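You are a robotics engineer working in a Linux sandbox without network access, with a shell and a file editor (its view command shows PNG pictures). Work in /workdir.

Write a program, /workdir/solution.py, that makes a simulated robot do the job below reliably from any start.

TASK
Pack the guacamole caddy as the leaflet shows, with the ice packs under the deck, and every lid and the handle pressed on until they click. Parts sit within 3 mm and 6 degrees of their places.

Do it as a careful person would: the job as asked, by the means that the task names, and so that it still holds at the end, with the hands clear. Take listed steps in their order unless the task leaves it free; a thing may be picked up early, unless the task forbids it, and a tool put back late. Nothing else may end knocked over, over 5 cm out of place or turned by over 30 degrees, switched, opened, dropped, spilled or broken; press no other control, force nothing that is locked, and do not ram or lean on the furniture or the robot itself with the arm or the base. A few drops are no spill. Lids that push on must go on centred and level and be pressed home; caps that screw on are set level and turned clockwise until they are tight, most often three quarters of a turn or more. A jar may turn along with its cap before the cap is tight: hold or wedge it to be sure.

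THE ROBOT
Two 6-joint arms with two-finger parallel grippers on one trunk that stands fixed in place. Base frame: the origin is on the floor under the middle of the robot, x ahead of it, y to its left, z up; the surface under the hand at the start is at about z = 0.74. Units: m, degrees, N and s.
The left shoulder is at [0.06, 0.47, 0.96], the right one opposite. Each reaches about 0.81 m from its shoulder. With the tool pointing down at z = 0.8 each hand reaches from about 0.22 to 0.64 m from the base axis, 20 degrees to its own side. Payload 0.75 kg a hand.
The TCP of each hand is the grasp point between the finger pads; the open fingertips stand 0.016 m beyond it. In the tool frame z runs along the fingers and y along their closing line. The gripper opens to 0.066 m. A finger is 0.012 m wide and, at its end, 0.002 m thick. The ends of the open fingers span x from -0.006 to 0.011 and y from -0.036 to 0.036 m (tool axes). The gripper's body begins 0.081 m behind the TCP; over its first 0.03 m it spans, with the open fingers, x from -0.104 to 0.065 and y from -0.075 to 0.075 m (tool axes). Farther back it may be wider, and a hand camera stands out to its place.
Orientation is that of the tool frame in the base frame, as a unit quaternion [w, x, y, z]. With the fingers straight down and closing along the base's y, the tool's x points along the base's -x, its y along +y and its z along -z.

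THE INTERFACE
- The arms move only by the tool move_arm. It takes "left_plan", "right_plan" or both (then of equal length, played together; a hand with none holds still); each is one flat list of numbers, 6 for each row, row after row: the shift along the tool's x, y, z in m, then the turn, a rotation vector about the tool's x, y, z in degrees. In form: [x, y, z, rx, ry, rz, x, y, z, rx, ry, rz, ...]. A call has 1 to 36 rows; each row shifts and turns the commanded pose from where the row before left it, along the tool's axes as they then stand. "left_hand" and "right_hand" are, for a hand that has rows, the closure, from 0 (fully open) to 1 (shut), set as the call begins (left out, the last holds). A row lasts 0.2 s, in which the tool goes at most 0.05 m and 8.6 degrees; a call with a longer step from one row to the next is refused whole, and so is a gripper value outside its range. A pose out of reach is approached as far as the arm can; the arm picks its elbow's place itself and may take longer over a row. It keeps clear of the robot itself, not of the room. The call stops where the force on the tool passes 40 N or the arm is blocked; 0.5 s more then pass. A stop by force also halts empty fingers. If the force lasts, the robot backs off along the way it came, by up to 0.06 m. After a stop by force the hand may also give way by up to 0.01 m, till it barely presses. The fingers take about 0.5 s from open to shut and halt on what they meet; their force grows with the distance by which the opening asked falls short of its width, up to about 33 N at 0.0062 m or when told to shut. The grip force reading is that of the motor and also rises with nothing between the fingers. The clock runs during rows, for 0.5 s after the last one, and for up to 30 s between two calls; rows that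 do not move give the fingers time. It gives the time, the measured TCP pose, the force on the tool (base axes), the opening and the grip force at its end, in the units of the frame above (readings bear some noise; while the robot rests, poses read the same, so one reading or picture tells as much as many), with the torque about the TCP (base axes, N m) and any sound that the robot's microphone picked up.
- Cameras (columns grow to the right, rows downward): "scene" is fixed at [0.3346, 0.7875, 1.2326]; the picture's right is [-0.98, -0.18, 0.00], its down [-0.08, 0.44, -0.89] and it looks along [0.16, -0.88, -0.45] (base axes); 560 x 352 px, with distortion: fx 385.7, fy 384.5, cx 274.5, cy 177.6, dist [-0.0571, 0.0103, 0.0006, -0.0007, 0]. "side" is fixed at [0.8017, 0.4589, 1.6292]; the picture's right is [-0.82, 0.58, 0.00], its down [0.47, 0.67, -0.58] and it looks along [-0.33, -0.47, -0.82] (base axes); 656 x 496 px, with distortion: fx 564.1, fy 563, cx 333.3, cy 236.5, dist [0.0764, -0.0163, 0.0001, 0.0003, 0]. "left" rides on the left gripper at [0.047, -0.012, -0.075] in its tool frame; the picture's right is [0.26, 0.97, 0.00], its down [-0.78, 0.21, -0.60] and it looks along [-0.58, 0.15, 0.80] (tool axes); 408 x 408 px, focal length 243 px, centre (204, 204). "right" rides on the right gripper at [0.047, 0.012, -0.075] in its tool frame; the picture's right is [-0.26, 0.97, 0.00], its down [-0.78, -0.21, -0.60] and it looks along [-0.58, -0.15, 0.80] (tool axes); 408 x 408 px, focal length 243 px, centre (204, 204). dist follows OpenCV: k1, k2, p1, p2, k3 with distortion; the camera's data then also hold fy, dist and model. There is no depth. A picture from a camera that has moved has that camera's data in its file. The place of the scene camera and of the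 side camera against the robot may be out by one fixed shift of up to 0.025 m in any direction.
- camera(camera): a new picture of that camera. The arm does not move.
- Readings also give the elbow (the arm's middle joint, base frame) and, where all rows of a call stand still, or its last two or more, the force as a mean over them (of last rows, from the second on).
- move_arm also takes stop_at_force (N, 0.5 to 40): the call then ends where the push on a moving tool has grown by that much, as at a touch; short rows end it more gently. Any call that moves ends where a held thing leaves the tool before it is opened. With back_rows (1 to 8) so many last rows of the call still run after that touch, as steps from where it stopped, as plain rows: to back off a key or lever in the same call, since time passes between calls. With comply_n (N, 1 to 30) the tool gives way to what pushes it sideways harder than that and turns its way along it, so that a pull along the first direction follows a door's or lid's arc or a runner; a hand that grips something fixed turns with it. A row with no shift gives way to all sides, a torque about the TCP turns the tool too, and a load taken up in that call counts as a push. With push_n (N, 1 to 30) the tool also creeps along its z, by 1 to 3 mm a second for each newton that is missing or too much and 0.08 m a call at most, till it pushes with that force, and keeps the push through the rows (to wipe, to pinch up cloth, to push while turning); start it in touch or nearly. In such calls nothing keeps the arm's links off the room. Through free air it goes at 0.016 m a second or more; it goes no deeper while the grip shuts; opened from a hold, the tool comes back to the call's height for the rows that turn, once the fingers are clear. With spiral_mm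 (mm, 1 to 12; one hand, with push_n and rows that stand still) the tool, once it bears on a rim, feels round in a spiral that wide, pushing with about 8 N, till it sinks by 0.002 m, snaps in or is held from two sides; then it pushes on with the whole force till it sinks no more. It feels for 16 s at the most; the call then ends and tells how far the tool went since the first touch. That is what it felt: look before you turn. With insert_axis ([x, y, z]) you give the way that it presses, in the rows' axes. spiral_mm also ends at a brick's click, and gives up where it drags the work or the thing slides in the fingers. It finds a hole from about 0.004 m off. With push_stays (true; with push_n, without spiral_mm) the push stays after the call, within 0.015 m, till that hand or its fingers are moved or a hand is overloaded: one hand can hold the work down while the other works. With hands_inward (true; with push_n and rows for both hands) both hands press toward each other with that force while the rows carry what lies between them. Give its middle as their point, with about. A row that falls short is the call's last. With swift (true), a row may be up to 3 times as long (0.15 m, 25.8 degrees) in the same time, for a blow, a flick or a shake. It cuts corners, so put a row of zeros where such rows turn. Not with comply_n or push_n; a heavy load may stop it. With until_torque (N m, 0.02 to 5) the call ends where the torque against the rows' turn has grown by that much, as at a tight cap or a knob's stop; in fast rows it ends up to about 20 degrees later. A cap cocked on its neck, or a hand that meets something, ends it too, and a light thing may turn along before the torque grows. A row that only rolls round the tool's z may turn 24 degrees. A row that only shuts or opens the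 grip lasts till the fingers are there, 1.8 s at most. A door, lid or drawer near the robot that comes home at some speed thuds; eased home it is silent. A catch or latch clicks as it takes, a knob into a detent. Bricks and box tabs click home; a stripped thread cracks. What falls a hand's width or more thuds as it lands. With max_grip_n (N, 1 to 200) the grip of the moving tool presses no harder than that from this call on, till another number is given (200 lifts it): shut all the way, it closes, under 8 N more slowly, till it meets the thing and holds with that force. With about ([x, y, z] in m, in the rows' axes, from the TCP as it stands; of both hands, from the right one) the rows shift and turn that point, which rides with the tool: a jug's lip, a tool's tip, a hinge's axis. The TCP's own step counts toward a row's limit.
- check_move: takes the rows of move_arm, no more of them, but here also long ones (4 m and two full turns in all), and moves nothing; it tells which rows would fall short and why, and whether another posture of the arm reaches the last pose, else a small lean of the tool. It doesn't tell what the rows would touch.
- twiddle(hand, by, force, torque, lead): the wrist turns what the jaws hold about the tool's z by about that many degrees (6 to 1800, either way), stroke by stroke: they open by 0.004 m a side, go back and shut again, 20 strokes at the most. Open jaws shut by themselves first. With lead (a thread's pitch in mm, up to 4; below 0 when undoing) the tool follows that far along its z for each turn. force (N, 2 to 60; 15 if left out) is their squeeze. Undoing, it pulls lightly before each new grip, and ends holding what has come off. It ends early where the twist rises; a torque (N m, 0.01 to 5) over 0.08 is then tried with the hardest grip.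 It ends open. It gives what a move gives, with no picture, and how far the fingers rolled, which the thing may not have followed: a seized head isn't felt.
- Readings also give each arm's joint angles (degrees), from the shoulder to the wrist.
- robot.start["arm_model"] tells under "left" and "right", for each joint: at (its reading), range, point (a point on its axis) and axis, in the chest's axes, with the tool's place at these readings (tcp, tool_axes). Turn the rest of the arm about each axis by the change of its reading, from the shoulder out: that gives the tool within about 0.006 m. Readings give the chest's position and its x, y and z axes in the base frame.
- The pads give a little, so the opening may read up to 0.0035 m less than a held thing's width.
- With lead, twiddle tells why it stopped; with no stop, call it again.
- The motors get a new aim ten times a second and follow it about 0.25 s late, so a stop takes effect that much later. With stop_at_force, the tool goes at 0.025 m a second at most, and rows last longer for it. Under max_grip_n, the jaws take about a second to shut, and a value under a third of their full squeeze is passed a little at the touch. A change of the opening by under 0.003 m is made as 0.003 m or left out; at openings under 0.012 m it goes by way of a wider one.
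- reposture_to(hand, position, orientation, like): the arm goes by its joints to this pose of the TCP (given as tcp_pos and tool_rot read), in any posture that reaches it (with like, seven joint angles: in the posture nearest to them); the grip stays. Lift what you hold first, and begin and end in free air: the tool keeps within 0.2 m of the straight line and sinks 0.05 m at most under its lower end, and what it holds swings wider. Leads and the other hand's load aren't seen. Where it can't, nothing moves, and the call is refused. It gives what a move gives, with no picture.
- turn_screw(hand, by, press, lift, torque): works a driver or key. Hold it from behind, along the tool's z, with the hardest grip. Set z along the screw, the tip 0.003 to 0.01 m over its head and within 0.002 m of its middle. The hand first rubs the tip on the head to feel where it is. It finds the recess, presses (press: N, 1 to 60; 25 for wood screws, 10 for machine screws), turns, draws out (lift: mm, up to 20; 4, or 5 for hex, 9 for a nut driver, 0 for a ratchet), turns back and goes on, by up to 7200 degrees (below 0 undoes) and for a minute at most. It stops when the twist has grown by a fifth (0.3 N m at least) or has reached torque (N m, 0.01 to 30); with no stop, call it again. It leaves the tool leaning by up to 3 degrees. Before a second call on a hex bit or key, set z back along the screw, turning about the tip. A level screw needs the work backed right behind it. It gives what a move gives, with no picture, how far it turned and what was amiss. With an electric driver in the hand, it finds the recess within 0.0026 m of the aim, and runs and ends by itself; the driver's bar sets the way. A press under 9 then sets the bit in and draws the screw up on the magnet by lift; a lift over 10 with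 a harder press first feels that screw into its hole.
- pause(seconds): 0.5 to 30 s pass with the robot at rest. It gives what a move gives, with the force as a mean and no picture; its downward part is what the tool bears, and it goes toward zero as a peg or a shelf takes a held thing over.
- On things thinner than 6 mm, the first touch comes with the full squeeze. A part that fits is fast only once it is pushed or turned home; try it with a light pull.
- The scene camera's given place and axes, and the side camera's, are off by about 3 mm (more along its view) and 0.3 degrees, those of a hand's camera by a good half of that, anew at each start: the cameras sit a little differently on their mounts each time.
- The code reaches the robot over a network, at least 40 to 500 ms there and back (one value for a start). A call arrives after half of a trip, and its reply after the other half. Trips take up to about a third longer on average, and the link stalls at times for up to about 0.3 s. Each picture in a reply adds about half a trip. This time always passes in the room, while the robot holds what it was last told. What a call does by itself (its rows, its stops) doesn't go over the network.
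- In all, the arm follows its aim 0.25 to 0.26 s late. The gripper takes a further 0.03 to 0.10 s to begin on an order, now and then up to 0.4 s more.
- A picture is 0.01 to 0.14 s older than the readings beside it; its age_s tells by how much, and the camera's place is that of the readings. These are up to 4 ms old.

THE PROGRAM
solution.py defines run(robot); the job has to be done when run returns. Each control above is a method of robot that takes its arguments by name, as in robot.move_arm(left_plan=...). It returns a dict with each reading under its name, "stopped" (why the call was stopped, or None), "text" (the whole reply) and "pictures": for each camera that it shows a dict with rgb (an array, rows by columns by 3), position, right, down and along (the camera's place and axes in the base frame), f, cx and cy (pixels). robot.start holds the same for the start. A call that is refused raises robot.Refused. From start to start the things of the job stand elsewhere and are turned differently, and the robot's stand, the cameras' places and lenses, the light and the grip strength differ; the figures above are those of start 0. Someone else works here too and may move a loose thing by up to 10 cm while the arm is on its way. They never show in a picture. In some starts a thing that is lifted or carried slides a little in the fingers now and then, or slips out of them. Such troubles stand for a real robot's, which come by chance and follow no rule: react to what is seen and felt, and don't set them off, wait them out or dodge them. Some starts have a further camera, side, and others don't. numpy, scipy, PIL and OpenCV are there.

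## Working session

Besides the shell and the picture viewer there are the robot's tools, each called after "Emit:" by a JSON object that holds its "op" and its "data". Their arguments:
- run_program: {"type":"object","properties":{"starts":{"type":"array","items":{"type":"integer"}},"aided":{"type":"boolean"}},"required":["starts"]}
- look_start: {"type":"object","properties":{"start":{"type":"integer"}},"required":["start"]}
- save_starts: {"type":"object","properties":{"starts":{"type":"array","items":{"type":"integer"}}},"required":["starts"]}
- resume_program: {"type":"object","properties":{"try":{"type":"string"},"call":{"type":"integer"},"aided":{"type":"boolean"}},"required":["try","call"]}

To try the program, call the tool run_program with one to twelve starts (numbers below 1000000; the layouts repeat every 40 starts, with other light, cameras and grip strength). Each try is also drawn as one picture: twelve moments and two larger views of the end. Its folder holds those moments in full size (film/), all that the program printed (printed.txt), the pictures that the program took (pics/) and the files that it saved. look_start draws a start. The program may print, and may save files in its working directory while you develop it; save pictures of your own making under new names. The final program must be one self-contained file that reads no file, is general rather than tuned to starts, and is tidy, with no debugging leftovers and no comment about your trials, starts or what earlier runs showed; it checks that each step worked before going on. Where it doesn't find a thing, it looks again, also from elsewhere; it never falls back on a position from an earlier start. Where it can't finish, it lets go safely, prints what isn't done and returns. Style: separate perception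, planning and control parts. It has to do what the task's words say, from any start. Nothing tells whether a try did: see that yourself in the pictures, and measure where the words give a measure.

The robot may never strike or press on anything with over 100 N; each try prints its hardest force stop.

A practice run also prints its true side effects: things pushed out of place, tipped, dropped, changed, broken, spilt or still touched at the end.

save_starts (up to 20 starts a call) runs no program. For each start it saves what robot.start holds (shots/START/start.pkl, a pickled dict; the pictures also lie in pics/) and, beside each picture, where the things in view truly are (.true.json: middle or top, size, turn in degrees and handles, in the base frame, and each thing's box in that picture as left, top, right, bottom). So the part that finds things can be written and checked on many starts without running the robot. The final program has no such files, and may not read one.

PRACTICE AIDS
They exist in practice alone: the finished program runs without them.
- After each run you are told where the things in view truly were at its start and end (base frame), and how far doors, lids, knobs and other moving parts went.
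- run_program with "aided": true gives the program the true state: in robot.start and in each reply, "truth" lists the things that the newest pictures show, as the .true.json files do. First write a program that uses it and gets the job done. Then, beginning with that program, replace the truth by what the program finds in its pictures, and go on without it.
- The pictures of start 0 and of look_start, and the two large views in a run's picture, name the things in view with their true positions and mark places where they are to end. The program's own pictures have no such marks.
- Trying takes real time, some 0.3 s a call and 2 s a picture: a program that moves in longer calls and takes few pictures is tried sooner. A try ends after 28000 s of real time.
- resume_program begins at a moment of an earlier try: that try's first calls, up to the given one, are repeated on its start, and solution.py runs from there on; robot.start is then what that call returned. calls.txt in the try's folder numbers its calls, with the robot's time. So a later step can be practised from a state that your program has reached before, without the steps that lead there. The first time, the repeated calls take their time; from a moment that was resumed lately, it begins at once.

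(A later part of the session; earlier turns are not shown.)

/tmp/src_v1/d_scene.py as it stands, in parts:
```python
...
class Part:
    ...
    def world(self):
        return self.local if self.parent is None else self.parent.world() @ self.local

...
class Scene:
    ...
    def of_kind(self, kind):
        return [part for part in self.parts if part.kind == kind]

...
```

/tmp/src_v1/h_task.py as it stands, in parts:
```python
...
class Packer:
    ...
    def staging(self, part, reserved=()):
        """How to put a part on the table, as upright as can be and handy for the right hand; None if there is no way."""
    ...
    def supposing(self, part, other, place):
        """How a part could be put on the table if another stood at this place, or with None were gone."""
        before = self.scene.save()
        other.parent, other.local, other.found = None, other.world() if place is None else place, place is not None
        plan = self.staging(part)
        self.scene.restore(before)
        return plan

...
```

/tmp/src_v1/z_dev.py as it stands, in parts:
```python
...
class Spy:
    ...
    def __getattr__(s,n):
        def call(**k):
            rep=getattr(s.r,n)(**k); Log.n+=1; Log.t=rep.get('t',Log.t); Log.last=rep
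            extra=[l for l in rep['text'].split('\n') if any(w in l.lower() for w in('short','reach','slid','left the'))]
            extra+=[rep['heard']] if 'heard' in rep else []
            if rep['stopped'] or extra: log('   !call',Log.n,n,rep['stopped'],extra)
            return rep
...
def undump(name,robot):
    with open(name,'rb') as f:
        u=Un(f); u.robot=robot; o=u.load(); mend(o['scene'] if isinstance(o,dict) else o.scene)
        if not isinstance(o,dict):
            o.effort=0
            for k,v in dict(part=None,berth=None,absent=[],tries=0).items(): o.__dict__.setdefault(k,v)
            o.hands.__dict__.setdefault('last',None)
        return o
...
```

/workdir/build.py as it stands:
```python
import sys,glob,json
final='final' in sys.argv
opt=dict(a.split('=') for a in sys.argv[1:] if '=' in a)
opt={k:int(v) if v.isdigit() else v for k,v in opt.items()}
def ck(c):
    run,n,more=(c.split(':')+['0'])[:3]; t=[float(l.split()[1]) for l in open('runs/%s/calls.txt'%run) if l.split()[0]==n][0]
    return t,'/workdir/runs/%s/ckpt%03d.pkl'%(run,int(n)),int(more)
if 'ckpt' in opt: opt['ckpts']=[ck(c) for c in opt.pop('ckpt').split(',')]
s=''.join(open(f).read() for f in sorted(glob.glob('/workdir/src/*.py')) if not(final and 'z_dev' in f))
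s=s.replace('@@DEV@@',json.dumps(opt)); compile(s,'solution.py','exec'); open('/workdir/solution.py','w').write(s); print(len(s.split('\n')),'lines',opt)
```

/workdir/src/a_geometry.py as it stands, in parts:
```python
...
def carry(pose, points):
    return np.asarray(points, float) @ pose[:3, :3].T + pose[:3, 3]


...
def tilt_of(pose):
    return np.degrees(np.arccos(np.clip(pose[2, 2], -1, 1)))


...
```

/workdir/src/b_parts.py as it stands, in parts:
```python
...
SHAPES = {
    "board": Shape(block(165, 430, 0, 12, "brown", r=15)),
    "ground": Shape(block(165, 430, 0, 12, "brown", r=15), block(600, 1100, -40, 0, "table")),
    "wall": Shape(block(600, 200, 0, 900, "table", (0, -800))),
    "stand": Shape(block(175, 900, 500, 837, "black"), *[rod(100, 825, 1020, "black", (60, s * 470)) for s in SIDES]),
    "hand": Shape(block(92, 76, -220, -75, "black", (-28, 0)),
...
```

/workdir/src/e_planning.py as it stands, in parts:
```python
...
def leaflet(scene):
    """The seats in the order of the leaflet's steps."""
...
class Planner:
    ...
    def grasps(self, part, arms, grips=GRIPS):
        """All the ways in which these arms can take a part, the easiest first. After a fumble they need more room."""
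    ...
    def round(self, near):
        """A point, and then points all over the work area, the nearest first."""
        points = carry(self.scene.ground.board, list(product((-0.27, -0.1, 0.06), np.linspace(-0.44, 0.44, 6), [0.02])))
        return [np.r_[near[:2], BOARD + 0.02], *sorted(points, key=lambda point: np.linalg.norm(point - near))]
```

View /workdir/view/x.png

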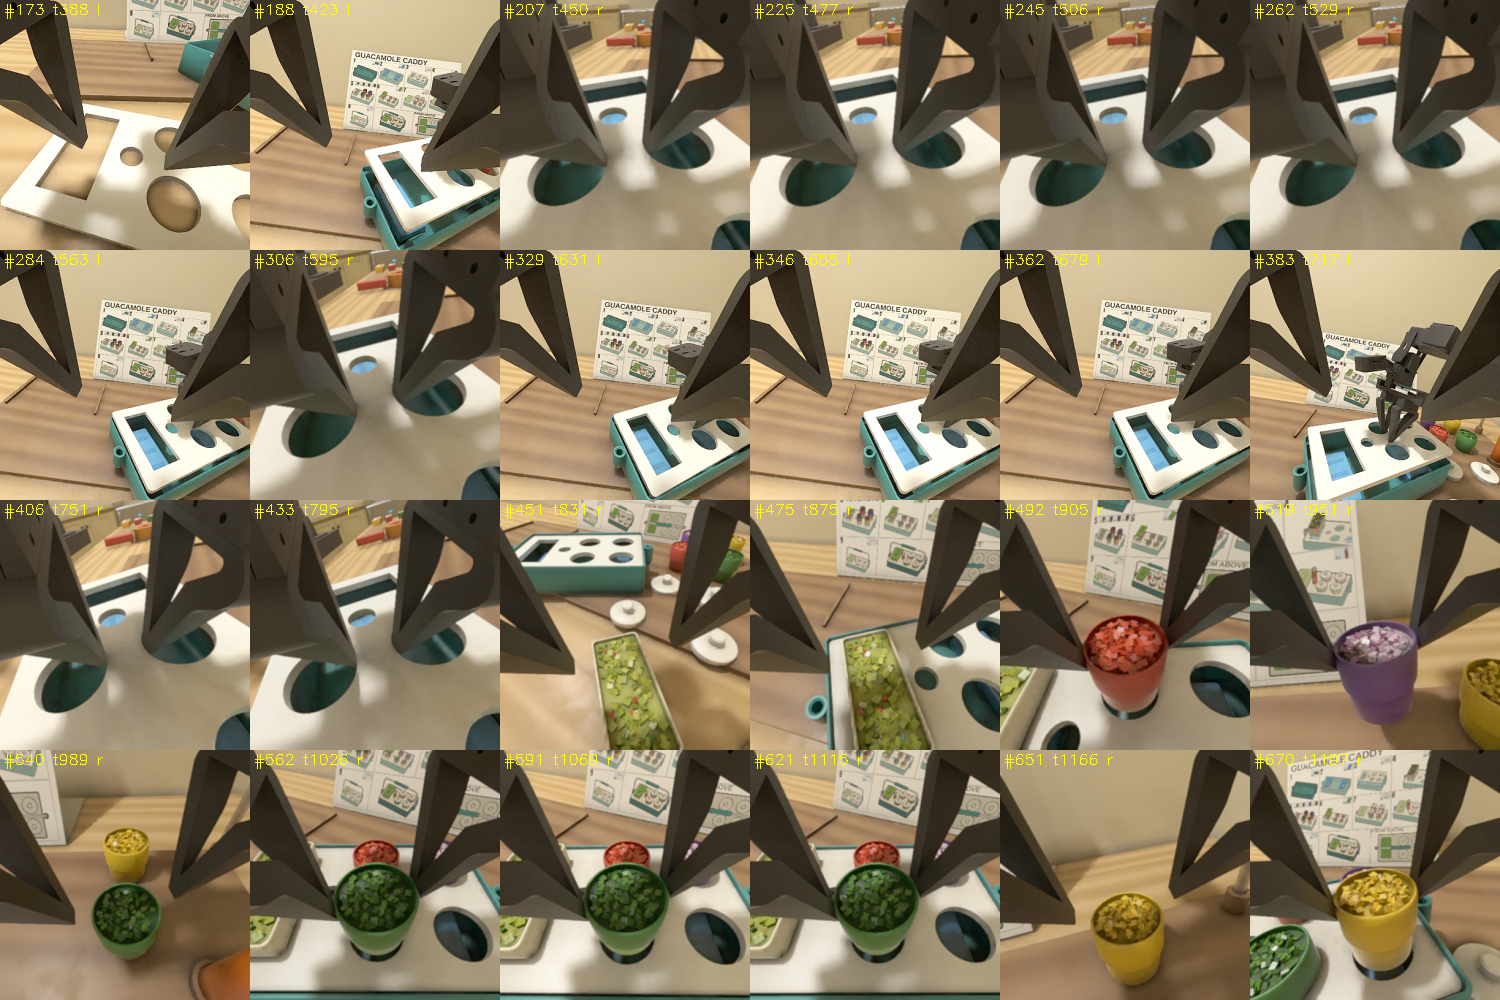

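```bash
cd /workdir && for d in runs/041_* runs/039_*; do echo -n "${d: -7} "; grep -E "SINK deck" $d/log.txt | tail -n +2 | awk '{printf "%s>%s/%s ", $5,$7,$9}'; echo; done; grep -n -B1 -A7 '"deck": Shape' src/b_parts.py; sed -n 56,60p src/b_parts.py
```

```text
start31 
start32 0.4>0.4/0.3 
start33 1.2>2.4/11.7 0.5>1.1/0.4 
start34 1.0>2.4/7.1 1.0>2.5/12.0 2.8>2.6/12.1 0.7>1.2/6.0 2.0>1.7/12.8 0.8>2.3/6.4 1.3>2.7/7.3 1.9>3.1/20.5 2.0>2.0/12.0 0.6>2.8/14.2 1.3>2.5/12.2 0.9>1.7/7.2 0.4>1.3/5.0 0.6>0.5/0.8 
start35 1.3>0.4/0.7 
start36 0.7>3.3/11.1 0.5>1.7/0.2 
start37 0.9>1.1/0.3 
start38 0.7>0.6/-0.3 
start39 0.5>3.2/5.8 3.2>2.9/11.6 1.0>1.3/-0.4 
start41 1.0>2.4/11.6 0.9>1.1/1.4 
start42 0.7>0.7/-0.1 
start43 1.0>1.2/-0.5 
start21 0.2>0.7/0.4 
start22 1.3>0.8/0.8 
start23 0.5>1.3/7.5 0.5>2.0/12.5 2.5>2.5/11.6 1.7>1.9/12.2 0.3>1.2/7.8 1.5>2.7/6.1 0.7>0.6/0.7 
start24 0.4>0.8/0.3 
start25 0.3>3.1/12.8 1.8>1.4/7.5 1.8>1.2/0.7 
start26 1.1>0.8/0.4 
start27 0.6>2.4/11.2 0.6>3.4/11.7 0.6>0.7/0.8 
start28 1.1>0.2/1.0 
start29 1.6>1.9/6.0 1.0>0.5/0.6 
start30 0.7>2.4/10.6 0.3>1.1/1.0 
57-        *[block(4.5, 14, 4, 44, "teal", (s * 72.5, t * 114), plain=True) for s in SIDES for t in SIDES]),
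58:    "deck": Shape(
59-        block(76, 127, 0, 8, "white", r=6),
60-        *[rod(23.3, 0, 8, "white", at, hollow=True) for at in CUP_HOLES.values()],
61-        rod(12.6, 0, 8, "white", SHAKER_HOLE, hollow=True),
62-        block(55, 25, 0, 8, "white", TUB_SLOT, hollow=True)),
63-    "ice": Shape(Loft(bevel(0, 27.5, 55, 4.5, 4, top=False) + bevel(18, 27.5, 55, 4.5, 4), "blue")),
64-    "tub": Shape(Loft([(0, 23.5, 53.5, 4.5), (27, 23.5, 53.5, 4.5), (27.01, 27, 57, 7), (50, 27, 57, 7)], "cream",
65-                      creases=(3,), unseen=(1,)),
          for s in SIDES],
        *[block(4.5, 14, 4, 44, "teal", (s * 72.5, t * 114), plain=True) for s in SIDES for t in SIDES]),
    "deck": Shape(
        block(76, 127, 0, 8, "white", r=6),
        *[rod(23.3, 0, 8, "white", at, hollow=True) for at in CUP_HOLES.values()],
```

```bash
cd /workdir && L=$(grep -n "SINK deck" runs/041_start34/log.txt | sed -n 3p | cut -d: -f1); sed -n "$((L-32)),$((L+30))p" runs/041_start34/log.txt | sed -E 's/(gre|yel|tub|cov|red|pur|ice|sha|han|lid)(:[0-9]+\/[0-9.]+|\[[^]]*\]) ?//g; s/ w [0-9.]+$//' | cut -c1-130
```

```text
  #323 t654 lookout left deck base
  -> lookout [368.9 -34.1 981.2]/az-33/p40
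 #323 t654 travel left [368.9 -34.1 981.2]/az-33/p40
    #324 follow  moved [ 22.7  56.8 -27.2] err [-1.2 -0.7 -1.  -0.2  0.   0. ] F [ 0.2 -2.3 -0.1]
   #325 look left bas:178/0.79 dec:327/0.88 dec:328/0.89 inhand[-0. -0.  0. -0. -0.  0.]
      err bas[3 0 0] dec[2 0 1] 
   doubt 0.89 0.55
    #326 trim  moved [ 1.1 -0.6  0.3] err [ 0.6 -0.2 -2.7 -0.1  0.  -0.2] F [ 1.6  1.2 -2.9]
    #327 trim  moved [-0.4  0.4  4.1] err [ 0.2  0.2  1.5  0.2 -0.1  0.3] F [ 7.   3.4 -1.7]
    #328 trim  moved [-0.3  0.4 -0.8] err [-0.1  0.6  0.7  0.2  0.1 -0.1] F [-6.  -4.6 -1.8]
    #329 trim  moved [1.1 0.2 1.6] err [ 1.   0.9  2.3  0.3 -0.2 -0.1] F [ 4.5  2.7 -0.9]
   #330 look right dec:331/0.93 dec:331/0.93 inhand[ 0.  0.  0.  0.  0. -0.]
      err dec[2 1 0]t0/1
   doubt 0.63 0.63
    #331 trim  moved [-2.1 -1.1 -2. ] err [-0.2 -0.1 -0.1 -0.   0.  -0.2] F [-2.2 -1.1 -2.8]
   #332 look right dec:330/0.93 dec:326/0.93 inhand[-0.  0. -0. -0. -0. -0.]
      err dec[3 0 1]
   doubt 0.68 0.68
    #333 trim  moved [0.3 1.  4.9] err [ 1.5  1.2  4.8  0.3 -0.2 -0.1] F [-4.  -1.9 -2.4]
    #334 trim  moved [-0.3 -0.5 -4.7] err [ 1.2  0.7 -0.   0.2 -0.4 -0.1] F [ 2.3  1.9 -1.8]
    #335 trim  moved [-0.9  0.1  0.4] err [ 0.2  0.8  0.5  0.2 -0.1 -0. ] F [-0.6 -0.1 -1.3]
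    #336 trim  moved [-0.1 -0.5  0.2] err [ 0.1  0.2  0.6  0.1 -0.1  0. ] F [ 3.4  2.2 -2.1]
   #337 look right dec:330/0.93 dec:327/0.93 inhand[-0.  0. -0. -0. -0. -0.]
      err dec[3 0 0]
  #337 t672 lookout left deck base
  -> lookout [367.8 -34.1 982.1]/az-33/p40
   #338 look left bas:169/0.81 dec:331/0.91 dec:331/0.90 inhand[-0.  0.  0. -0.  0. -0.]
      err bas[3 0 0] dec[2 0 0] 
   doubt 0.71 0.52
    #339 trim  moved [-0.3  0.6 -1.6] err [ 0.8  0.9  4.4  0.3 -0.5  0. ] F [ 1.9  1.3 -1. ]
    #340 trim  moved [ 0.3 -1.  -2.9] err [ 1.1 -0.2  3.  -0.  -0.4  0.1] F [-3.1 -2.9 -1.1]
    #341 trim  moved [ 1.   1.3 -0.8] err [ 2.1  1.3  5.3  0.4 -0.6  0. ] F [-4.9 -1.7 -0.5]
 #341 SINK deck from 1.0 to 2.5 left 12.0
    #342 follow  moved [-1.6 -1.   5.4] err [ 0.4  0.2  0.4 -0.  -0.2  0.1] F [ 4.2  2.1 -2.8]
 #342 t680 align base  0.017
    #343 trim  moved [-0.7 -0.2  1.3] err [-0.4 -0.1  1.6 -0.   0.1  0.2] F [-4.1 -2.9 -2.6]
    #344 trim  moved [ 1.1  0.5 -1.4] err [ 0.9  0.5  0.2  0.1 -0.2 -0.3] F [-5.8 -3.1 -1.7]
    #345 trim  moved [-0.6 -0.1  1.2] err [ 0.1  0.3  1.4  0.1 -0.1  0.3] F [ 3.5  1.3 -1.6]
    #346 trim  moved [0.  0.4 0.7] err [ 0.2  0.8  2.2  0.1  0.1 -0.1] F [-5.8 -4.1 -1.6]
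   #347 look right dec:326/0.92 dec:327/0.92 inhand[ 0.  -0.   0.   0.2 -0.  -0. ]
      err dec[2 0 1]t0/1
  #347 t686 lookout left deck base
  -> lookout [348.  -88.  986.6]/az-13/p40
 #347 t686 travel left [348.  -88.  986.6]/az-13/p40
    #348 follow  moved [-20.5 -53.5   2.6] err [-0.2  0.8 -0.1  0.1  0.4 -0. ] F [-1.5  5.4 -1.7]
   #349 look left bas:195/0.80 dec:354/0.93 dec:355/0.93 inhand[-0.  -0.   0.  -0.1 -0.  -0. ]
      err bas[3 0 0] dec[1 0 0]t0/1 
   doubt 1.81 0.63
    #350 trim  moved [ 0.1 -0.3 -0.2] err [ 1.8  0.9  3.1  0.1 -0.2 -0.1] F [ 2.9  1.4 -1.3]
    #351 trim  moved [-1.7 -0.8 -4. ] err [ 0.   0.1 -1.  -0.1  0.1 -0.2] F [-0.5  1.  -1.8]
    #352 trim  moved [0.5 0.6 1.1] err [ 0.5  0.6  0.1  0.1 -0.2  0.3] F [ 1.6  1.1 -3. ]
    #353 trim  moved [-0.2 -0.5  0.4] err [ 0.3  0.1  0.5 -0.1 -0.  -0.1] F [ 0.6 -0.5 -2. ]
   #354 look right dec:329/0.93 dec:327/0.93 inhand[-0.  -0.  -0.   0.1 -0.   0. ]
      err dec[3 0 0]
   doubt 0.69 0.69
    #355 trim  moved [-1.  -0.2  3.1] err [0.1 0.1 3.6 0.  0.1 0.2] F [-3.4 -2.3 -2.7]
    #356 trim  moved [ 0.3  0.1 -3.9] err [ 0.6  0.3 -0.3  0.  -0.2 -0.1] F [ 5.2  2.9 -1.8]
    #357 trim  moved [-0.4  0.2  0.3] err [ 0.1  0.4 -0.   0.1 -0.1 -0.1] F [-0.1  0.  -2.4]
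    #358 trim  moved [-0.2 -0.9  0.1] err [-0.1 -0.5  0.1 -0.1  0.  -0.1] F [-1.2 -0.1 -2.2]
   #359 look right dec:331/0.93 dec:327/0.93 inhand[-0. -0. -0.  0. -0.  0.]
      err dec[2 0 0]
  #359 t702 lookout left deck base
  -> lookout [347.6 -87.7 986.1]/az-13/p40
```

```bash
cd /workdir && sed -i "s/for w in('short','reach','slid','left the'))/for w in('short','reach','slid','left the','lean','touch','bump','struck'))/" src/z_dev.py && python build.py
```

```text
2519 lines {}
```

Emit:
{"op": "run_program", "data": {"starts": [44,52,53,54,55,56,57,58,59,60,61,68], "aided": true}}

```text
start 44: the program ran to its end; ended at 1236 s after 658 calls; force stops 0; side effects: none; picture: runs/046_start44/film.png
truly, at the start (base frame, m): blue ice pack middle [0.426, 0.312, 0.761], turned -46.0 degrees; blue ice pack middle [0.436, 0.166, 0.761], turned 170.0 degrees; white cup deck middle [0.65, 0.245, 0.765], turned -90.0 degrees; guacamole tub middle [0.472, 0.028, 0.777], turned 0.0 degrees; red tomato cup middle [0.63, -0.255, 0.777], turned -90.0 degrees; purple onion cup middle [0.712, -0.255, 0.777], turned -90.0 degrees; green cilantro cup middle [0.63, -0.34, 0.777], turned -90.0 degrees; yellow corn cup middle [0.728, -0.38, 0.777], turned -174.0 degrees; orange chili shaker middle [0.59, -0.405, 0.8], turned -90.0 degrees; green tub cover middle [0.436, -0.096, 0.764], turned -63.0 degrees; white cup lid middle [0.546, -0.255, 0.764], turned -90.0 degrees; white cup lid middle [0.546, -0.342, 0.764], turned -90.0 degrees; white cup lid middle [0.428, -0.215, 0.764], turned -108.0 degrees; white cup lid middle [0.439, -0.342, 0.764], turned -120.0 degrees; carrying handle middle [0.59, -0.458, 0.825], turned 0.0 degrees; long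 walnut board middle [0.59, -0.05, 0.758], turned -90.0 degrees
truly, at the end (base frame, m): blue ice pack middle [0.541, -0.153, 0.765], turned -73.0 degrees; blue ice pack middle [0.498, -0.005, 0.765], turned 107.0 degrees; white cup deck middle [0.52, -0.079, 0.8], turned -73.0 degrees; guacamole tub middle [0.497, 0.001, 0.803], turned -73.0 degrees; red tomato cup middle [0.559, -0.084, 0.803], turned -74.0 degrees; purple onion cup middle [0.58, -0.152, 0.803], turned -104.0 degrees; green cilantro cup middle [0.491, -0.104, 0.803], turned -73.0 degrees; yellow corn cup middle [0.51, -0.173, 0.803], turned 162.0 degrees; orange chili shaker middle [0.511, -0.051, 0.804], turned 31.0 degrees; green tub cover middle [0.497, 0.001, 0.834], turned -73.0 degrees; white cup lid middle [0.491, -0.104, 0.834], turned -148.0 degrees; white cup lid middle [0.51, -0.173, 0.834], turned -39.0 degrees; white cup lid middle [0.559, -0.084, 0.834], turned -75.0 degrees; white cup lid middle [0.58, -0.152, 0.834], turned -73.0 degrees; carrying handle middle [0.519, -0.08, 0.855], turned 107.0 degrees; red tape gun middle [0.424, 0.619, 0.769], turned 10.0 degrees
The caddy is packed.
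calls 658 pics 157 t 1235.7 real 2060 cpu 105

start 52: the program ran to its end; ended at 1587 s after 875 calls; force stops 0; side effects: none; picture: runs/046_start52/film.png
truly, at the start (base frame, m): blue ice pack middle [0.403, 0.237, 0.758], turned -115.0 degrees; blue ice pack middle [0.47, 0.122, 0.761], turned -103.0 degrees; white cup deck middle [0.65, 0.195, 0.765], turned -90.0 degrees; guacamole tub middle [0.462, -0.014, 0.777], turned 144.0 degrees; red tomato cup middle [0.63, -0.305, 0.777], turned -90.0 degrees; purple onion cup middle [0.712, -0.305, 0.777], turned -90.0 degrees; green cilantro cup middle [0.63, -0.39, 0.777], turned -90.0 degrees; yellow corn cup middle [0.712, -0.39, 0.777], turned -90.0 degrees; orange chili shaker middle [0.59, -0.455, 0.8], turned -90.0 degrees; green tub cover middle [0.454, -0.163, 0.764], turned -62.0 degrees; white cup lid middle [0.546, -0.305, 0.764], turned -90.0 degrees; white cup lid middle [0.546, -0.392, 0.764], turned -90.0 degrees; white cup lid middle [0.459, -0.305, 0.764], turned -90.0 degrees; white cup lid middle [0.471, -0.421, 0.764], turned 80.0 degrees; carrying handle middle [0.59, -0.508, 0.825], turned 0.0 degrees; long walnut board middle [0.59, -0.1, 0.758], turned -90.0 degrees
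truly, at the end (base frame, m): blue ice pack middle [0.526, -0.191, 0.765], turned 106.0 degrees; blue ice pack middle [0.484, -0.043, 0.765], turned 106.0 degrees; white cup deck middle [0.505, -0.117, 0.8], turned -74.0 degrees; guacamole tub middle [0.482, -0.037, 0.803], turned 106.0 degrees; red tomato cup middle [0.543, -0.122, 0.803], turned -75.0 degrees; purple onion cup middle [0.564, -0.191, 0.803], turned -75.0 degrees; green cilantro cup middle [0.474, -0.141, 0.803], turned -60.0 degrees; yellow corn cup middle [0.494, -0.211, 0.803], turned -59.0 degrees; orange chili shaker middle [0.496, -0.088, 0.804], turned 45.0 degrees; green tub cover middle [0.482, -0.037, 0.834], turned 106.0 degrees; white cup lid middle [0.494, -0.211, 0.834], turned -133.0 degrees; white cup lid middle [0.474, -0.141, 0.834], turned -29.0 degrees; white cup lid middle [0.543, -0.122, 0.834], turned -105.0 degrees; white cup lid middle [0.564, -0.191, 0.834], turned 66.0 degrees; carrying handle middle [0.504, -0.117, 0.855], turned 106.0 degrees; red tape gun middle [0.424, 0.569, 0.769], turned 10.0 degrees
Trying again: the ice sticks 4 mm above its place
The caddy is packed.
calls 875 pics 218 t 1587.2 real 2808 cpu 144

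start 53: the program ran to its end; ended at 1098 s after 589 calls; force stops 0; side effects: none; picture: runs/046_start53/film.png
truly, at the start (base frame, m): blue ice pack middle [0.373, 0.156, 0.749], turned -160.0 degrees; blue ice pack middle [0.5, 0.17, 0.761], turned 0.0 degrees; white cup deck middle [0.65, 0.245, 0.765], turned -90.0 degrees; guacamole tub middle [0.472, 0.028, 0.777], turned 0.0 degrees; red tomato cup middle [0.63, -0.255, 0.777], turned -90.0 degrees; purple onion cup middle [0.712, -0.255, 0.777], turned -90.0 degrees; green cilantro cup middle [0.63, -0.34, 0.777], turned -90.0 degrees; yellow corn cup middle [0.712, -0.34, 0.777], turned -90.0 degrees; orange chili shaker middle [0.59, -0.405, 0.8], turned -90.0 degrees; green tub cover middle [0.472, -0.128, 0.764], turned 0.0 degrees; white cup lid middle [0.552, -0.264, 0.764], turned 44.0 degrees; white cup lid middle [0.535, -0.372, 0.764], turned -2.0 degrees; white cup lid middle [0.459, -0.255, 0.764], turned -90.0 degrees; white cup lid middle [0.459, -0.342, 0.764], turned -90.0 degrees; carrying handle middle [0.59, -0.458, 0.825], turned 0.0 degrees; long walnut board middle [0.59, -0.05, 0.758], turned -90.0 degrees
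truly, at the end (base frame, m): blue ice pack middle [0.549, -0.152, 0.765], turned -62.0 degrees; blue ice pack middle [0.477, -0.014, 0.765], turned 118.0 degrees; white cup deck middle [0.514, -0.083, 0.8], turned -62.0 degrees; guacamole tub middle [0.475, -0.01, 0.803], turned -62.0 degrees; red tomato cup middle [0.552, -0.08, 0.803], turned -62.0 degrees; purple onion cup middle [0.587, -0.143, 0.803], turned -47.0 degrees; green cilantro cup middle [0.49, -0.114, 0.803], turned -61.0 degrees; yellow corn cup middle [0.524, -0.178, 0.803], turned -46.0 degrees; orange chili shaker middle [0.499, -0.058, 0.804], turned 41.0 degrees; green tub cover middle [0.475, -0.01, 0.834], turned -62.0 degrees; white cup lid middle [0.524, -0.178, 0.834], turned 103.0 degrees; white cup lid middle [0.49, -0.114, 0.834], turned -63.0 degrees; white cup lid middle [0.552, -0.08, 0.834], turned -107.0 degrees; white cup lid middle [0.587, -0.143, 0.834], turned -32.0 degrees; carrying handle middle [0.513, -0.084, 0.855], turned 118.0 degrees; red tape gun middle [0.424, 0.619, 0.769], turned 10.0 degrees
Trying again: the tub has moved
The caddy is packed.
calls 589 pics 140 t 1098.1 real 1879 cpu 113

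start 54: the program ran to its end; ended at 1206 s after 573 calls; force stops 0; side effects: none; picture: runs/046_start54/film.png
truly, at the start (base frame, m): blue ice pack middle [0.392, 0.175, 0.757], turned -135.0 degrees; blue ice pack middle [0.5, 0.12, 0.761], turned 0.0 degrees; white cup deck middle [0.65, 0.195, 0.765], turned -90.0 degrees; guacamole tub middle [0.472, -0.022, 0.777], turned 0.0 degrees; red tomato cup middle [0.63, -0.305, 0.777], turned -90.0 degrees; purple onion cup middle [0.727, -0.302, 0.777], turned 62.0 degrees; green cilantro cup middle [0.63, -0.39, 0.777], turned -90.0 degrees; yellow corn cup middle [0.712, -0.39, 0.777], turned -90.0 degrees; orange chili shaker middle [0.59, -0.455, 0.8], turned -90.0 degrees; green tub cover middle [0.434, -0.147, 0.764], turned 102.0 degrees; white cup lid middle [0.546, -0.305, 0.764], turned -90.0 degrees; white cup lid middle [0.515, -0.43, 0.764], turned -47.0 degrees; white cup lid middle [0.459, -0.305, 0.764], turned -90.0 degrees; white cup lid middle [0.418, -0.4, 0.762], turned -2.0 degrees; carrying handle middle [0.59, -0.508, 0.825], turned 0.0 degrees; teal caddy base middle [0.62, -0.1, 0.78], turned -90.0 degrees
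truly, at the end (base frame, m): blue ice pack middle [0.537, -0.196, 0.765], turned 107.0 degrees; blue ice pack middle [0.491, -0.049, 0.765], turned -72.0 degrees; white cup deck middle [0.514, -0.121, 0.8], turned -73.0 degrees; guacamole tub middle [0.488, -0.042, 0.803], turned -72.0 degrees; red tomato cup middle [0.552, -0.126, 0.803], turned -72.0 degrees; purple onion cup middle [0.574, -0.195, 0.803], turned 110.0 degrees; green cilantro cup middle [0.484, -0.147, 0.803], turned -73.0 degrees; yellow corn cup middle [0.506, -0.215, 0.803], turned -58.0 degrees; orange chili shaker middle [0.504, -0.094, 0.804], turned 33.0 degrees; green tub cover middle [0.488, -0.042, 0.834], turned -72.0 degrees; white cup lid middle [0.506, -0.215, 0.834], turned -148.0 degrees; white cup lid middle [0.484, -0.147, 0.834], turned -119.0 degrees; white cup lid middle [0.574, -0.195, 0.834], turned -86.0 degrees; white cup lid middle [0.552, -0.125, 0.834], turned -134.0 degrees; carrying handle middle [0.513, -0.122, 0.855], turned 108.0 degrees
Trying again: the ice is not where it was
The caddy is packed.
calls 573 pics 143 t 1205.4 real 1939 cpu 101

start 55: the program ran to its end; ended at 1644 s after 767 calls; force stops 0; side effects: none; picture: runs/046_start55/film.png
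truly, at the start (base frame, m): blue ice pack middle [0.491, 0.323, 0.761], turned 8.0 degrees; blue ice pack middle [0.472, 0.154, 0.761], turned 97.0 degrees; white cup deck middle [0.65, 0.195, 0.765], turned -90.0 degrees; guacamole tub middle [0.446, 0.011, 0.777], turned 98.0 degrees; red tomato cup middle [0.614, -0.318, 0.777], turned -87.0 degrees; purple onion cup middle [0.712, -0.305, 0.777], turned -90.0 degrees; green cilantro cup middle [0.63, -0.39, 0.777], turned -90.0 degrees; yellow corn cup middle [0.712, -0.39, 0.777], turned -90.0 degrees; orange chili shaker middle [0.59, -0.455, 0.8], turned -90.0 degrees; green tub cover middle [0.445, -0.134, 0.764], turned 85.0 degrees; white cup lid middle [0.546, -0.305, 0.764], turned -90.0 degrees; white cup lid middle [0.546, -0.392, 0.764], turned -90.0 degrees; white cup lid middle [0.439, -0.305, 0.764], turned 54.0 degrees; white cup lid middle [0.462, -0.428, 0.764], turned 24.0 degrees; carrying handle middle [0.59, -0.508, 0.825], turned 0.0 degrees; teal caddy base middle [0.62, -0.1, 0.78], turned -90.0 degrees
truly, at the end (base frame, m): blue ice pack middle [0.48, -0.06, 0.765], turned -72.0 degrees; blue ice pack middle [0.528, -0.207, 0.765], turned -72.0 degrees; white cup deck middle [0.504, -0.133, 0.8], turned -72.0 degrees; guacamole tub middle [0.478, -0.055, 0.803], turned 108.0 degrees; red tomato cup middle [0.543, -0.138, 0.803], turned -116.0 degrees; purple onion cup middle [0.566, -0.206, 0.803], turned -82.0 degrees; green cilantro cup middle [0.475, -0.159, 0.803], turned -72.0 degrees; yellow corn cup middle [0.498, -0.228, 0.803], turned -84.0 degrees; orange chili shaker middle [0.495, -0.107, 0.804], turned 47.0 degrees; green tub cover middle [0.478, -0.055, 0.834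], turned -72.0 degrees; white cup lid middle [0.498, -0.228, 0.834], turned 21.0 degrees; white cup lid middle [0.475, -0.159, 0.834], turned -42.0 degrees; white cup lid middle [0.543, -0.138, 0.834], turned 55.0 degrees; white cup lid middle [0.566, -0.206, 0.834], turned -77.0 degrees; carrying handle middle [0.504, -0.134, 0.855], turned 108.0 degrees; red tape gun middle [0.424, 0.569, 0.769], turned 10.0 degrees
The caddy is packed.
calls 767 pics 187 t 1643.4 real 2817 cpu 113

start 56: the program ran to its end; ended at 1451 s after 729 calls; force stops 0; side effects: none; picture: runs/046_start56/film.png
truly, at the start (base frame, m): blue ice pack middle [0.433, 0.238, 0.761], turned 153.0 degrees; blue ice pack middle [0.49, 0.116, 0.761], turned -97.0 degrees; white cup deck middle [0.65, 0.145, 0.765], turned -90.0 degrees; guacamole tub middle [0.491, -0.064, 0.777], turned 171.0 degrees; red tomato cup middle [0.63, -0.355, 0.777], turned -90.0 degrees; purple onion cup middle [0.712, -0.355, 0.777], turned -90.0 degrees; green cilantro cup middle [0.62, -0.432, 0.777], turned 85.0 degrees; yellow corn cup middle [0.711, -0.453, 0.777], turned -177.0 degrees; orange chili shaker middle [0.59, -0.505, 0.8], turned -90.0 degrees; green tub cover middle [0.472, -0.228, 0.764], turned 0.0 degrees; white cup lid middle [0.546, -0.355, 0.764], turned -90.0 degrees; white cup lid middle [0.546, -0.442, 0.764], turned -90.0 degrees; white cup lid middle [0.459, -0.355, 0.764], turned -90.0 degrees; white cup lid middle [0.435, -0.454, 0.764], turned 32.0 degrees; carrying handle middle [0.59, -0.558, 0.825], turned 0.0 degrees; long walnut board middle [0.59, -0.15, 0.758], turned -90.0 degrees
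truly, at the end (base frame, m): blue ice pack middle [0.556, -0.232, 0.765], turned 118.0 degrees; blue ice pack middle [0.484, -0.096, 0.765], turned 118.0 degrees; white cup deck middle [0.521, -0.164, 0.8], turned -62.0 degrees; guacamole tub middle [0.482, -0.093, 0.803], turned 118.0 degrees; red tomato cup middle [0.56, -0.161, 0.803], turned -107.0 degrees; purple onion cup middle [0.595, -0.226, 0.803], turned -77.0 degrees; green cilantro cup middle [0.497, -0.194, 0.803], turned 84.0 degrees; yellow corn cup middle [0.531, -0.259, 0.803], turned -150.0 degrees; orange chili shaker middle [0.506, -0.139, 0.804], turned -152.0 degrees; green tub cover middle [0.482, -0.093, 0.834], turned -62.0 degrees; white cup lid middle [0.531, -0.259, 0.834], turned -78.0 degrees; white cup lid middle [0.497, -0.194, 0.834], turned -46.0 degrees; white cup lid middle [0.595, -0.226, 0.834], turned -83.0 degrees; white cup lid middle [0.56, -0.161, 0.834], turned 50.0 degrees; carrying handle middle [0.52, -0.164, 0.855], turned 118.0 degrees; red tape gun middle [0.424, 0.519, 0.769], turned 10.0 degrees
The caddy is packed.
calls 729 pics 183 t 1451.3 real 2186 cpu 118

start 57: the program ran to its end; ended at 1467 s after 652 calls; force stops 0; side effects: none; picture: runs/046_start57/film.png
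truly, at the start (base frame, m): blue ice pack middle [0.458, 0.316, 0.761], turned -169.0 degrees; blue ice pack middle [0.442, 0.104, 0.761], turned 100.0 degrees; white cup deck middle [0.65, 0.195, 0.765], turned -90.0 degrees; guacamole tub middle [0.461, -0.028, 0.777], turned 4.0 degrees; red tomato cup middle [0.63, -0.305, 0.777], turned -90.0 degrees; purple onion cup middle [0.723, -0.309, 0.777], turned 138.0 degrees; green cilantro cup middle [0.63, -0.39, 0.777], turned -90.0 degrees; yellow corn cup middle [0.717, -0.428, 0.777], turned -149.0 degrees; orange chili shaker middle [0.59, -0.455, 0.8], turned -90.0 degrees; green tub cover middle [0.472, -0.178, 0.764], turned 0.0 degrees; white cup lid middle [0.546, -0.305, 0.764], turned -90.0 degrees; white cup lid middle [0.546, -0.392, 0.764], turned -90.0 degrees; white cup lid middle [0.472, -0.293, 0.764], turned 171.0 degrees; white cup lid middle [0.442, -0.385, 0.764], turned -154.0 degrees; carrying handle middle [0.59, -0.508, 0.825], turned 0.0 degrees; long walnut board middle [0.59, -0.1, 0.758], turned -90.0 degrees
truly, at the end (base frame, m): blue ice pack middle [0.482, -0.041, 0.765], turned 118.0 degrees; blue ice pack middle [0.554, -0.178, 0.765], turned -62.0 degrees; white cup deck middle [0.519, -0.109, 0.8], turned -62.0 degrees; guacamole tub middle [0.481, -0.036, 0.803], turned -62.0 degrees; red tomato cup middle [0.557, -0.106, 0.803], turned -77.0 degrees; purple onion cup middle [0.593, -0.17, 0.803], turned 152.0 degrees; green cilantro cup middle [0.495, -0.14, 0.803], turned -72.0 degrees; yellow corn cup middle [0.528, -0.204, 0.803], turned -136.0 degrees; orange chili shaker middle [0.505, -0.083, 0.805], turned 43.0 degrees; green tub cover middle [0.481, -0.036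, 0.834], turned 118.0 degrees; white cup lid middle [0.495, -0.14, 0.834], turned -75.0 degrees; white cup lid middle [0.528, -0.204, 0.834], turned -47.0 degrees; white cup lid middle [0.593, -0.17, 0.834], turned 167.0 degrees; white cup lid middle [0.558, -0.106, 0.834], turned -51.0 degrees; carrying handle middle [0.517, -0.109, 0.855], turned 118.0 degrees; red tape gun middle [0.424, 0.569, 0.769], turned 10.0 degrees
Trying again: the cover has moved
The caddy is packed.
calls 652 pics 154 t 1466.8 real 2297 cpu 96

start 58: the program ran to its end; ended at 1114 s after 603 calls; force stops 0; side effects: none; picture: runs/046_start58/film.png
truly, at the start (base frame, m): blue ice pack middle [0.496, 0.271, 0.749], turned -82.0 degrees; blue ice pack middle [0.421, 0.04, 0.76], turned -106.0 degrees; white cup deck middle [0.65, 0.095, 0.765], turned -90.0 degrees; guacamole tub middle [0.472, -0.122, 0.777], turned 0.0 degrees; red tomato cup middle [0.63, -0.405, 0.777], turned -90.0 degrees; purple onion cup middle [0.712, -0.405, 0.777], turned -90.0 degrees; green cilantro cup middle [0.63, -0.49, 0.777], turned -90.0 degrees; yellow corn cup middle [0.712, -0.49, 0.777], turned -90.0 degrees; orange chili shaker middle [0.59, -0.555, 0.8], turned -90.0 degrees; green tub cover middle [0.422, -0.286, 0.764], turned -146.0 degrees; white cup lid middle [0.546, -0.405, 0.764], turned -90.0 degrees; white cup lid middle [0.546, -0.492, 0.764], turned -90.0 degrees; white cup lid middle [0.459, -0.405, 0.764], turned -90.0 degrees; white cup lid middle [0.476, -0.48, 0.764], turned -88.0 degrees; carrying handle middle [0.59, -0.608, 0.825], turned 0.0 degrees; long walnut board middle [0.59, -0.2, 0.758], turned -90.0 degrees
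truly, at the end (base frame, m): blue ice pack middle [0.483, -0.122, 0.765], turned 116.0 degrees; blue ice pack middle [0.55, -0.261, 0.765], turned 117.0 degrees; white cup deck middle [0.518, -0.192, 0.8], turned -64.0 degrees; guacamole tub middle [0.482, -0.117, 0.803], turned -64.0 degrees; red tomato cup middle [0.557, -0.19, 0.803], turned -62.0 degrees; purple onion cup middle [0.589, -0.255, 0.803], turned -60.0 degrees; green cilantro cup middle [0.493, -0.221, 0.803], turned -75.0 degrees; yellow corn cup middle [0.524, -0.286, 0.803], turned -60.0 degrees; orange chili shaker middle [0.505, -0.166, 0.804], turned 26.0 degrees; green tub cover middle [0.482, -0.117, 0.834], turned 116.0 degrees; white cup lid middle [0.493, -0.221, 0.834], turned -59.0 degrees; white cup lid middle [0.524, -0.286, 0.834], turned -44.0 degrees; white cup lid middle [0.557, -0.19, 0.834], turned -78.0 degrees; white cup lid middle [0.589, -0.255, 0.834], turned -60.0 degrees; carrying handle middle [0.517, -0.191, 0.855], turned 116.0 degrees; red tape gun middle [0.424, 0.469, 0.769], turned 10.0 degrees
Trying again: the ice is not where it was
The caddy is packed.
calls 603 pics 147 t 1113.9 real 1911 cpu 98

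start 59: the program ran to its end; ended at 1809 s after 901 calls; force stops 0; side effects: none; picture: runs/046_start59/film.png
truly, at the start (base frame, m): blue ice pack middle [0.462, 0.309, 0.761], turned -118.0 degrees; blue ice pack middle [0.461, 0.137, 0.761], turned 71.0 degrees; white cup deck middle [0.65, 0.195, 0.765], turned -90.0 degrees; guacamole tub middle [0.434, 0.008, 0.777], turned 88.0 degrees; red tomato cup middle [0.63, -0.305, 0.777], turned -90.0 degrees; purple onion cup middle [0.712, -0.305, 0.777], turned -90.0 degrees; green cilantro cup middle [0.63, -0.39, 0.777], turned -90.0 degrees; yellow corn cup middle [0.712, -0.411, 0.777], turned -31.0 degrees; orange chili shaker middle [0.59, -0.455, 0.8], turned -90.0 degrees; green tub cover middle [0.43, -0.181, 0.764], turned 12.0 degrees; white cup lid middle [0.546, -0.305, 0.764], turned -90.0 degrees; white cup lid middle [0.546, -0.392, 0.764], turned -90.0 degrees; white cup lid middle [0.459, -0.305, 0.764], turned -90.0 degrees; white cup lid middle [0.459, -0.411, 0.764], turned -89.0 degrees; carrying handle middle [0.59, -0.508, 0.825], turned 0.0 degrees; long walnut board middle [0.59, -0.1, 0.758], turned -90.0 degrees
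truly, at the end (base frame, m): blue ice pack middle [0.494, -0.052, 0.765], turned 108.0 degrees; blue ice pack middle [0.541, -0.199, 0.765], turned -72.0 degrees; white cup deck middle [0.518, -0.124, 0.8], turned -72.0 degrees; guacamole tub middle [0.493, -0.046, 0.803], turned 108.0 degrees; red tomato cup middle [0.557, -0.128, 0.803], turned -72.0 degrees; purple onion cup middle [0.579, -0.197, 0.803], turned -72.0 degrees; green cilantro cup middle [0.489, -0.149, 0.803], turned -72.0 degrees; yellow corn cup middle [0.511, -0.218, 0.803], turned 62.0 degrees; orange chili shaker middle [0.509, -0.097, 0.804], turned 47.0 degrees; green tub cover middle [0.493, -0.046, 0.834], turned 108.0 degrees; white cup lid middle [0.511, -0.218, 0.834], turned 22.0 degrees; white cup lid middle [0.489, -0.149, 0.834], turned -27.0 degrees; white cup lid middle [0.579, -0.197, 0.834], turned -86.0 degrees; white cup lid middle [0.557, -0.128, 0.834], turned -57.0 degrees; carrying handle middle [0.518, -0.125, 0.855], turned 108.0 degrees; red tape gun middle [0.424, 0.569, 0.769], turned 10.0 degrees
Trying again: the ice left the fingers
Trying again: the deck left the fingers
The caddy is packed.
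calls 901 pics 238 t 1808.8 real 2760 cpu 181

start 60: the program ran to its end; ended at 1823 s after 939 calls; force stops 0; side effects: none; picture: runs/046_start60/film.png
truly, at the start (base frame, m): blue ice pack middle [0.472, 0.282, 0.761], turned 95.0 degrees; blue ice pack middle [0.452, 0.127, 0.761], turned -3.0 degrees; white cup deck middle [0.65, 0.195, 0.765], turned -90.0 degrees; guacamole tub middle [0.442, -0.026, 0.777], turned 99.0 degrees; red tomato cup middle [0.63, -0.305, 0.777], turned -90.0 degrees; purple onion cup middle [0.712, -0.305, 0.777], turned -90.0 degrees; green cilantro cup middle [0.63, -0.39, 0.777], turned -90.0 degrees; yellow corn cup middle [0.712, -0.39, 0.777], turned -90.0 degrees; orange chili shaker middle [0.59, -0.455, 0.8], turned -90.0 degrees; green tub cover middle [0.472, -0.178, 0.764], turned 0.0 degrees; white cup lid middle [0.546, -0.305, 0.764], turned -90.0 degrees; white cup lid middle [0.546, -0.392, 0.764], turned -90.0 degrees; white cup lid middle [0.459, -0.305, 0.764], turned -90.0 degrees; white cup lid middle [0.418, -0.433, 0.762], turned 142.0 degrees; carrying handle middle [0.59, -0.508, 0.825], turned 0.0 degrees; long walnut board middle [0.59, -0.1, 0.758], turned -90.0 degrees
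truly, at the end (base frame, m): blue ice pack middle [0.49, -0.048, 0.765], turned -72.0 degrees; blue ice pack middle [0.539, -0.194, 0.765], turned -72.0 degrees; white cup deck middle [0.514, -0.121, 0.8], turned -71.0 degrees; guacamole tub middle [0.487, -0.044, 0.803], turned 109.0 degrees; red tomato cup middle [0.554, -0.124, 0.803], turned -72.0 degrees; purple onion cup middle [0.577, -0.193, 0.803], turned -71.0 degrees; green cilantro cup middle [0.484, -0.148, 0.803], turned -72.0 degrees; yellow corn cup middle [0.508, -0.215, 0.803], turned -56.0 degrees; orange chili shaker middle [0.504, -0.094, 0.804], turned 31.0 degrees; green tub cover middle [0.487, -0.044, 0.834], turned 109.0 degrees; white cup lid middle [0.484, -0.148, 0.834], turned -138.0 degrees; white cup lid middle [0.508, -0.215, 0.834], turned -40.0 degrees; white cup lid middle [0.577, -0.193, 0.834], turned -84.0 degrees; white cup lid middle [0.554, -0.124, 0.834], turned 110.0 degrees; carrying handle middle [0.514, -0.121, 0.855], turned 108.0 degrees; red tape gun middle [0.424, 0.569, 0.769], turned 10.0 degrees
Trying again: the tub left the fingers
Trying again: the cover has moved
The caddy is packed.
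calls 939 pics 215 t 1823.0 real 2955 cpu 140

start 61: the program ran to its end; ended at 1290 s after 670 calls; force stops 0; side effects: none; picture: runs/046_start61/film.png
truly, at the start (base frame, m): blue ice pack middle [0.466, 0.319, 0.761], turned -132.0 degrees; blue ice pack middle [0.456, 0.115, 0.761], turned 33.0 degrees; white cup deck middle [0.65, 0.195, 0.765], turned -90.0 degrees; guacamole tub middle [0.472, -0.022, 0.777], turned 0.0 degrees; red tomato cup middle [0.63, -0.305, 0.777], turned -90.0 degrees; purple onion cup middle [0.712, -0.305, 0.777], turned -90.0 degrees; green cilantro cup middle [0.63, -0.39, 0.777], turned -90.0 degrees; yellow corn cup middle [0.712, -0.39, 0.777], turned -90.0 degrees; orange chili shaker middle [0.59, -0.455, 0.8], turned -90.0 degrees; green tub cover middle [0.443, -0.16, 0.764], turned 90.0 degrees; white cup lid middle [0.546, -0.305, 0.764], turned -90.0 degrees; white cup lid middle [0.546, -0.392, 0.764], turned -90.0 degrees; white cup lid middle [0.443, -0.282, 0.764], turned -49.0 degrees; white cup lid middle [0.44, -0.381, 0.764], turned 101.0 degrees; carrying handle middle [0.59, -0.508, 0.825], turned 0.0 degrees; teal caddy base middle [0.62, -0.1, 0.78], turned -90.0 degrees
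truly, at the end (base frame, m): blue ice pack middle [0.477, -0.052, 0.765], turned 118.0 degrees; blue ice pack middle [0.55, -0.188, 0.765], turned -62.0 degrees; white cup deck middle [0.514, -0.12, 0.8], turned -62.0 degrees; guacamole tub middle [0.475, -0.047, 0.803], turned -62.0 degrees; red tomato cup middle [0.553, -0.118, 0.803], turned -61.0 degrees; purple onion cup middle [0.587, -0.181, 0.803], turned -76.0 degrees; green cilantro cup middle [0.49, -0.15, 0.803], turned -55.0 degrees; yellow corn cup middle [0.523, -0.215, 0.803], turned -96.0 degrees; orange chili shaker middle [0.5, -0.095, 0.804], turned 43.0 degrees; green tub cover middle [0.475, -0.047, 0.834], turned 118.0 degrees; white cup lid middle [0.49, -0.15, 0.834], turned -16.0 degrees; white cup lid middle [0.523, -0.215, 0.834], turned -47.0 degrees; white cup lid middle [0.587, -0.181, 0.834], turned -50.0 degrees; white cup lid middle [0.553, -0.118, 0.834], turned 130.0 degrees; carrying handle middle [0.513, -0.12, 0.855], turned 117.0 degrees; red tape gun middle [0.424, 0.569, 0.769], turned 10.0 degrees
Trying again: the ice left the fingers
Trying again: the green is not where it was
The caddy is packed.
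calls 670 pics 161 t 1289.7 real 2039 cpu 107

start 68: the program ran to its end; ended at 392 s after 161 calls; force stops 0; side effects: none; picture: runs/046_start68/film.png
truly, at the start (base frame, m): blue ice pack middle [0.47, 0.304, 0.761], turned 129.0 degrees; blue ice pack middle [0.5, 0.12, 0.761], turned 0.0 degrees; white cup deck middle [0.65, 0.195, 0.765], turned -90.0 degrees; guacamole tub middle [0.359, 0.119, 0.767], turned 8.0 degrees; red tomato cup middle [0.63, -0.305, 0.777], turned -90.0 degrees; purple onion cup middle [0.712, -0.305, 0.777], turned -90.0 degrees; green cilantro cup middle [0.63, -0.39, 0.777], turned -90.0 degrees; yellow corn cup middle [0.696, -0.42, 0.777], turned 171.0 degrees; orange chili shaker middle [0.59, -0.455, 0.8], turned -90.0 degrees; green tub cover middle [0.416, -0.059, 0.762], turned -14.0 degrees; white cup lid middle [0.534, -0.301, 0.764], turned 178.0 degrees; white cup lid middle [0.546, -0.392, 0.764], turned -90.0 degrees; white cup lid middle [0.459, -0.305, 0.764], turned -90.0 degrees; white cup lid middle [0.436, -0.209, 0.764], turned -127.0 degrees; carrying handle middle [0.59, -0.508, 0.825], turned 0.0 degrees; long walnut board middle [0.59, -0.1, 0.758], turned -90.0 degrees
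truly, at the end (base frame, m): blue ice pack middle [0.562, -0.173, 0.765], turned -63.0 degrees; blue ice pack middle [0.492, -0.035, 0.765], turned -63.0 degrees; white cup deck middle [0.65, 0.195, 0.765], turned -90.0 degrees; guacamole tub middle [0.359, 0.119, 0.767], turned 8.0 degrees; red tomato cup middle [0.63, -0.305, 0.777], turned -90.0 degrees; purple onion cup middle [0.712, -0.305, 0.777], turned -90.0 degrees; green cilantro cup middle [0.63, -0.39, 0.777], turned -90.0 degrees; yellow corn cup middle [0.696, -0.42, 0.777], turned 171.0 degrees; orange chili shaker middle [0.59, -0.455, 0.8], turned -90.0 degrees; green tub cover middle [0.332, -0.312, 0.752], turned 0.0 degrees; white cup lid middle [0.534, -0.301, 0.764], turned 178.0 degrees; white cup lid middle [0.546, -0.392, 0.764], turned -90.0 degrees; white cup lid middle [0.459, -0.305, 0.764], turned -90.0 degrees; white cup lid middle [0.436, -0.209, 0.764], turned -127.0 degrees; carrying handle middle [0.59, -0.508, 0.825], turned 0.0 degrees; red tape gun middle [0.424, 0.569, 0.769], turned 10.0 degrees
Trying again: the deck can't be reached
Trying again: the deck can't be reached
Trying again: the deck can't be reached
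Trying again: the deck can't be reached
Trying again: the deck can't be reached
Trying again: the deck can't be reached
Trying again: the deck can't be reached
Trying again: the deck can't be reached
Trying again: the deck can't be reached
Trying again: the deck can't be reached
Trying again: the deck can't be reached
Not packed: deck, tub, red, purple, green, yellow, cover, lid, lid, lid, lid, shaker, handle.
calls 161 pics 49 t 391.6 real 639 cpu 117
```

```bash
cd /workdir && grep -h -i "lean\|bump\|struck" runs/046_*/log.txt | cut -c1-200 | head; ls runs/046_start68/ckpt* | tail -3; grep -E "survey missing|FALLEN|TROUBLE|^#.*(shift|stage|fill|inspect)" runs/046_start68/log.txt | cut -c1-170 | head -14; cd tools; cat > x.py <<'EOF'
from dbg import *
import glob
P=undump(sorted(glob.glob('/workdir/runs/046_start68/ckpt*'))[-1],None); P.seats=leaflet(P.scene); sc=P.scene
for p in sc.parts:
    if p.kind in('tub','deck','cover','base'): print(p.kind,p.found,(p.world()[:3,3]*1000).round(),round(tilt_of(p.world())),carry(p.world(),p.shape.hull)[:,2].min())
deck,tub=sc.of_kind('deck')[0],sc.of_kind('tub')[0]
t=time.time(); print('grasps',len(P.planner.grasps(deck,sc.arms)),'staging',P.staging(deck) is not None)
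pl=P.supposing(deck,tub,None); print('without tub',pl and pl.spot[:3,3],time.time()-t)
if pl:
    hands=[(SHAPES["hand"], pose @ pl.grasp.hold) for pose in (deck.world(), pl.spot)]
    p2=P.staging(tub,[(deck.shape,pl.spot),*hands]); print('tub plan',p2 and (p2.spot[:3,3],tilt_of(p2.spot),p2.grasp.arm.side),time.time()-t)
EOF
python x.py
```

```text
runs/046_start68/ckpt112.pkl
runs/046_start68/ckpt129.pkl
runs/046_start68/ckpt160.pkl
survey missing ['tub', 'cover']
#16 t26 inspect tub  True
  #23 FALLEN tub 3 False [500.   0. 777.] tilt 0.0 []
#23 t63 inspect tub  False
#26 t75 inspect tub  False
#28 t78 inspect tub  False
#31 t87 inspect tub  False
  #39 FALLEN tub 3 True [356.2 121.8 765.2] tilt 83.1 tub:177/0.87 tub:176/0.87 tub:176/0.87 [([0.359, 0.119, 0.767], 83)]
#39 t109 shift cover
#39 t109 stage cover right(0, 0)/h90/p0/c2.0>[ 330. -310.  740.]/az-0/p0
#68 t172 fill seat[ 561.5 -170.7  756.1]
#68 t172 shift ice
#68 t172 stage ice left(0, 0)/h90/p5/c3.0>[300. -40. 740.]/az165/p0
#86 t213 fill seat[ 562.2 -170.7  756.2]
base True [ 526. -100.  752.] 0 0.7517083270102105
deck True [648. 200. 761.] 0 0.7604712089710297
tub True [381. 126. 763.] 83 0.7391691828993672
cover True [ 331. -309.  740.] 0 0.7396326170471452
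grasps 20 staging False
without tub [0.3  0.02 0.74] 4.488336563110352
tub plan (array([ 0.27, -0.16,  0.75]), np.float64(27.999999999999996), 'left') 8.476939916610718
```

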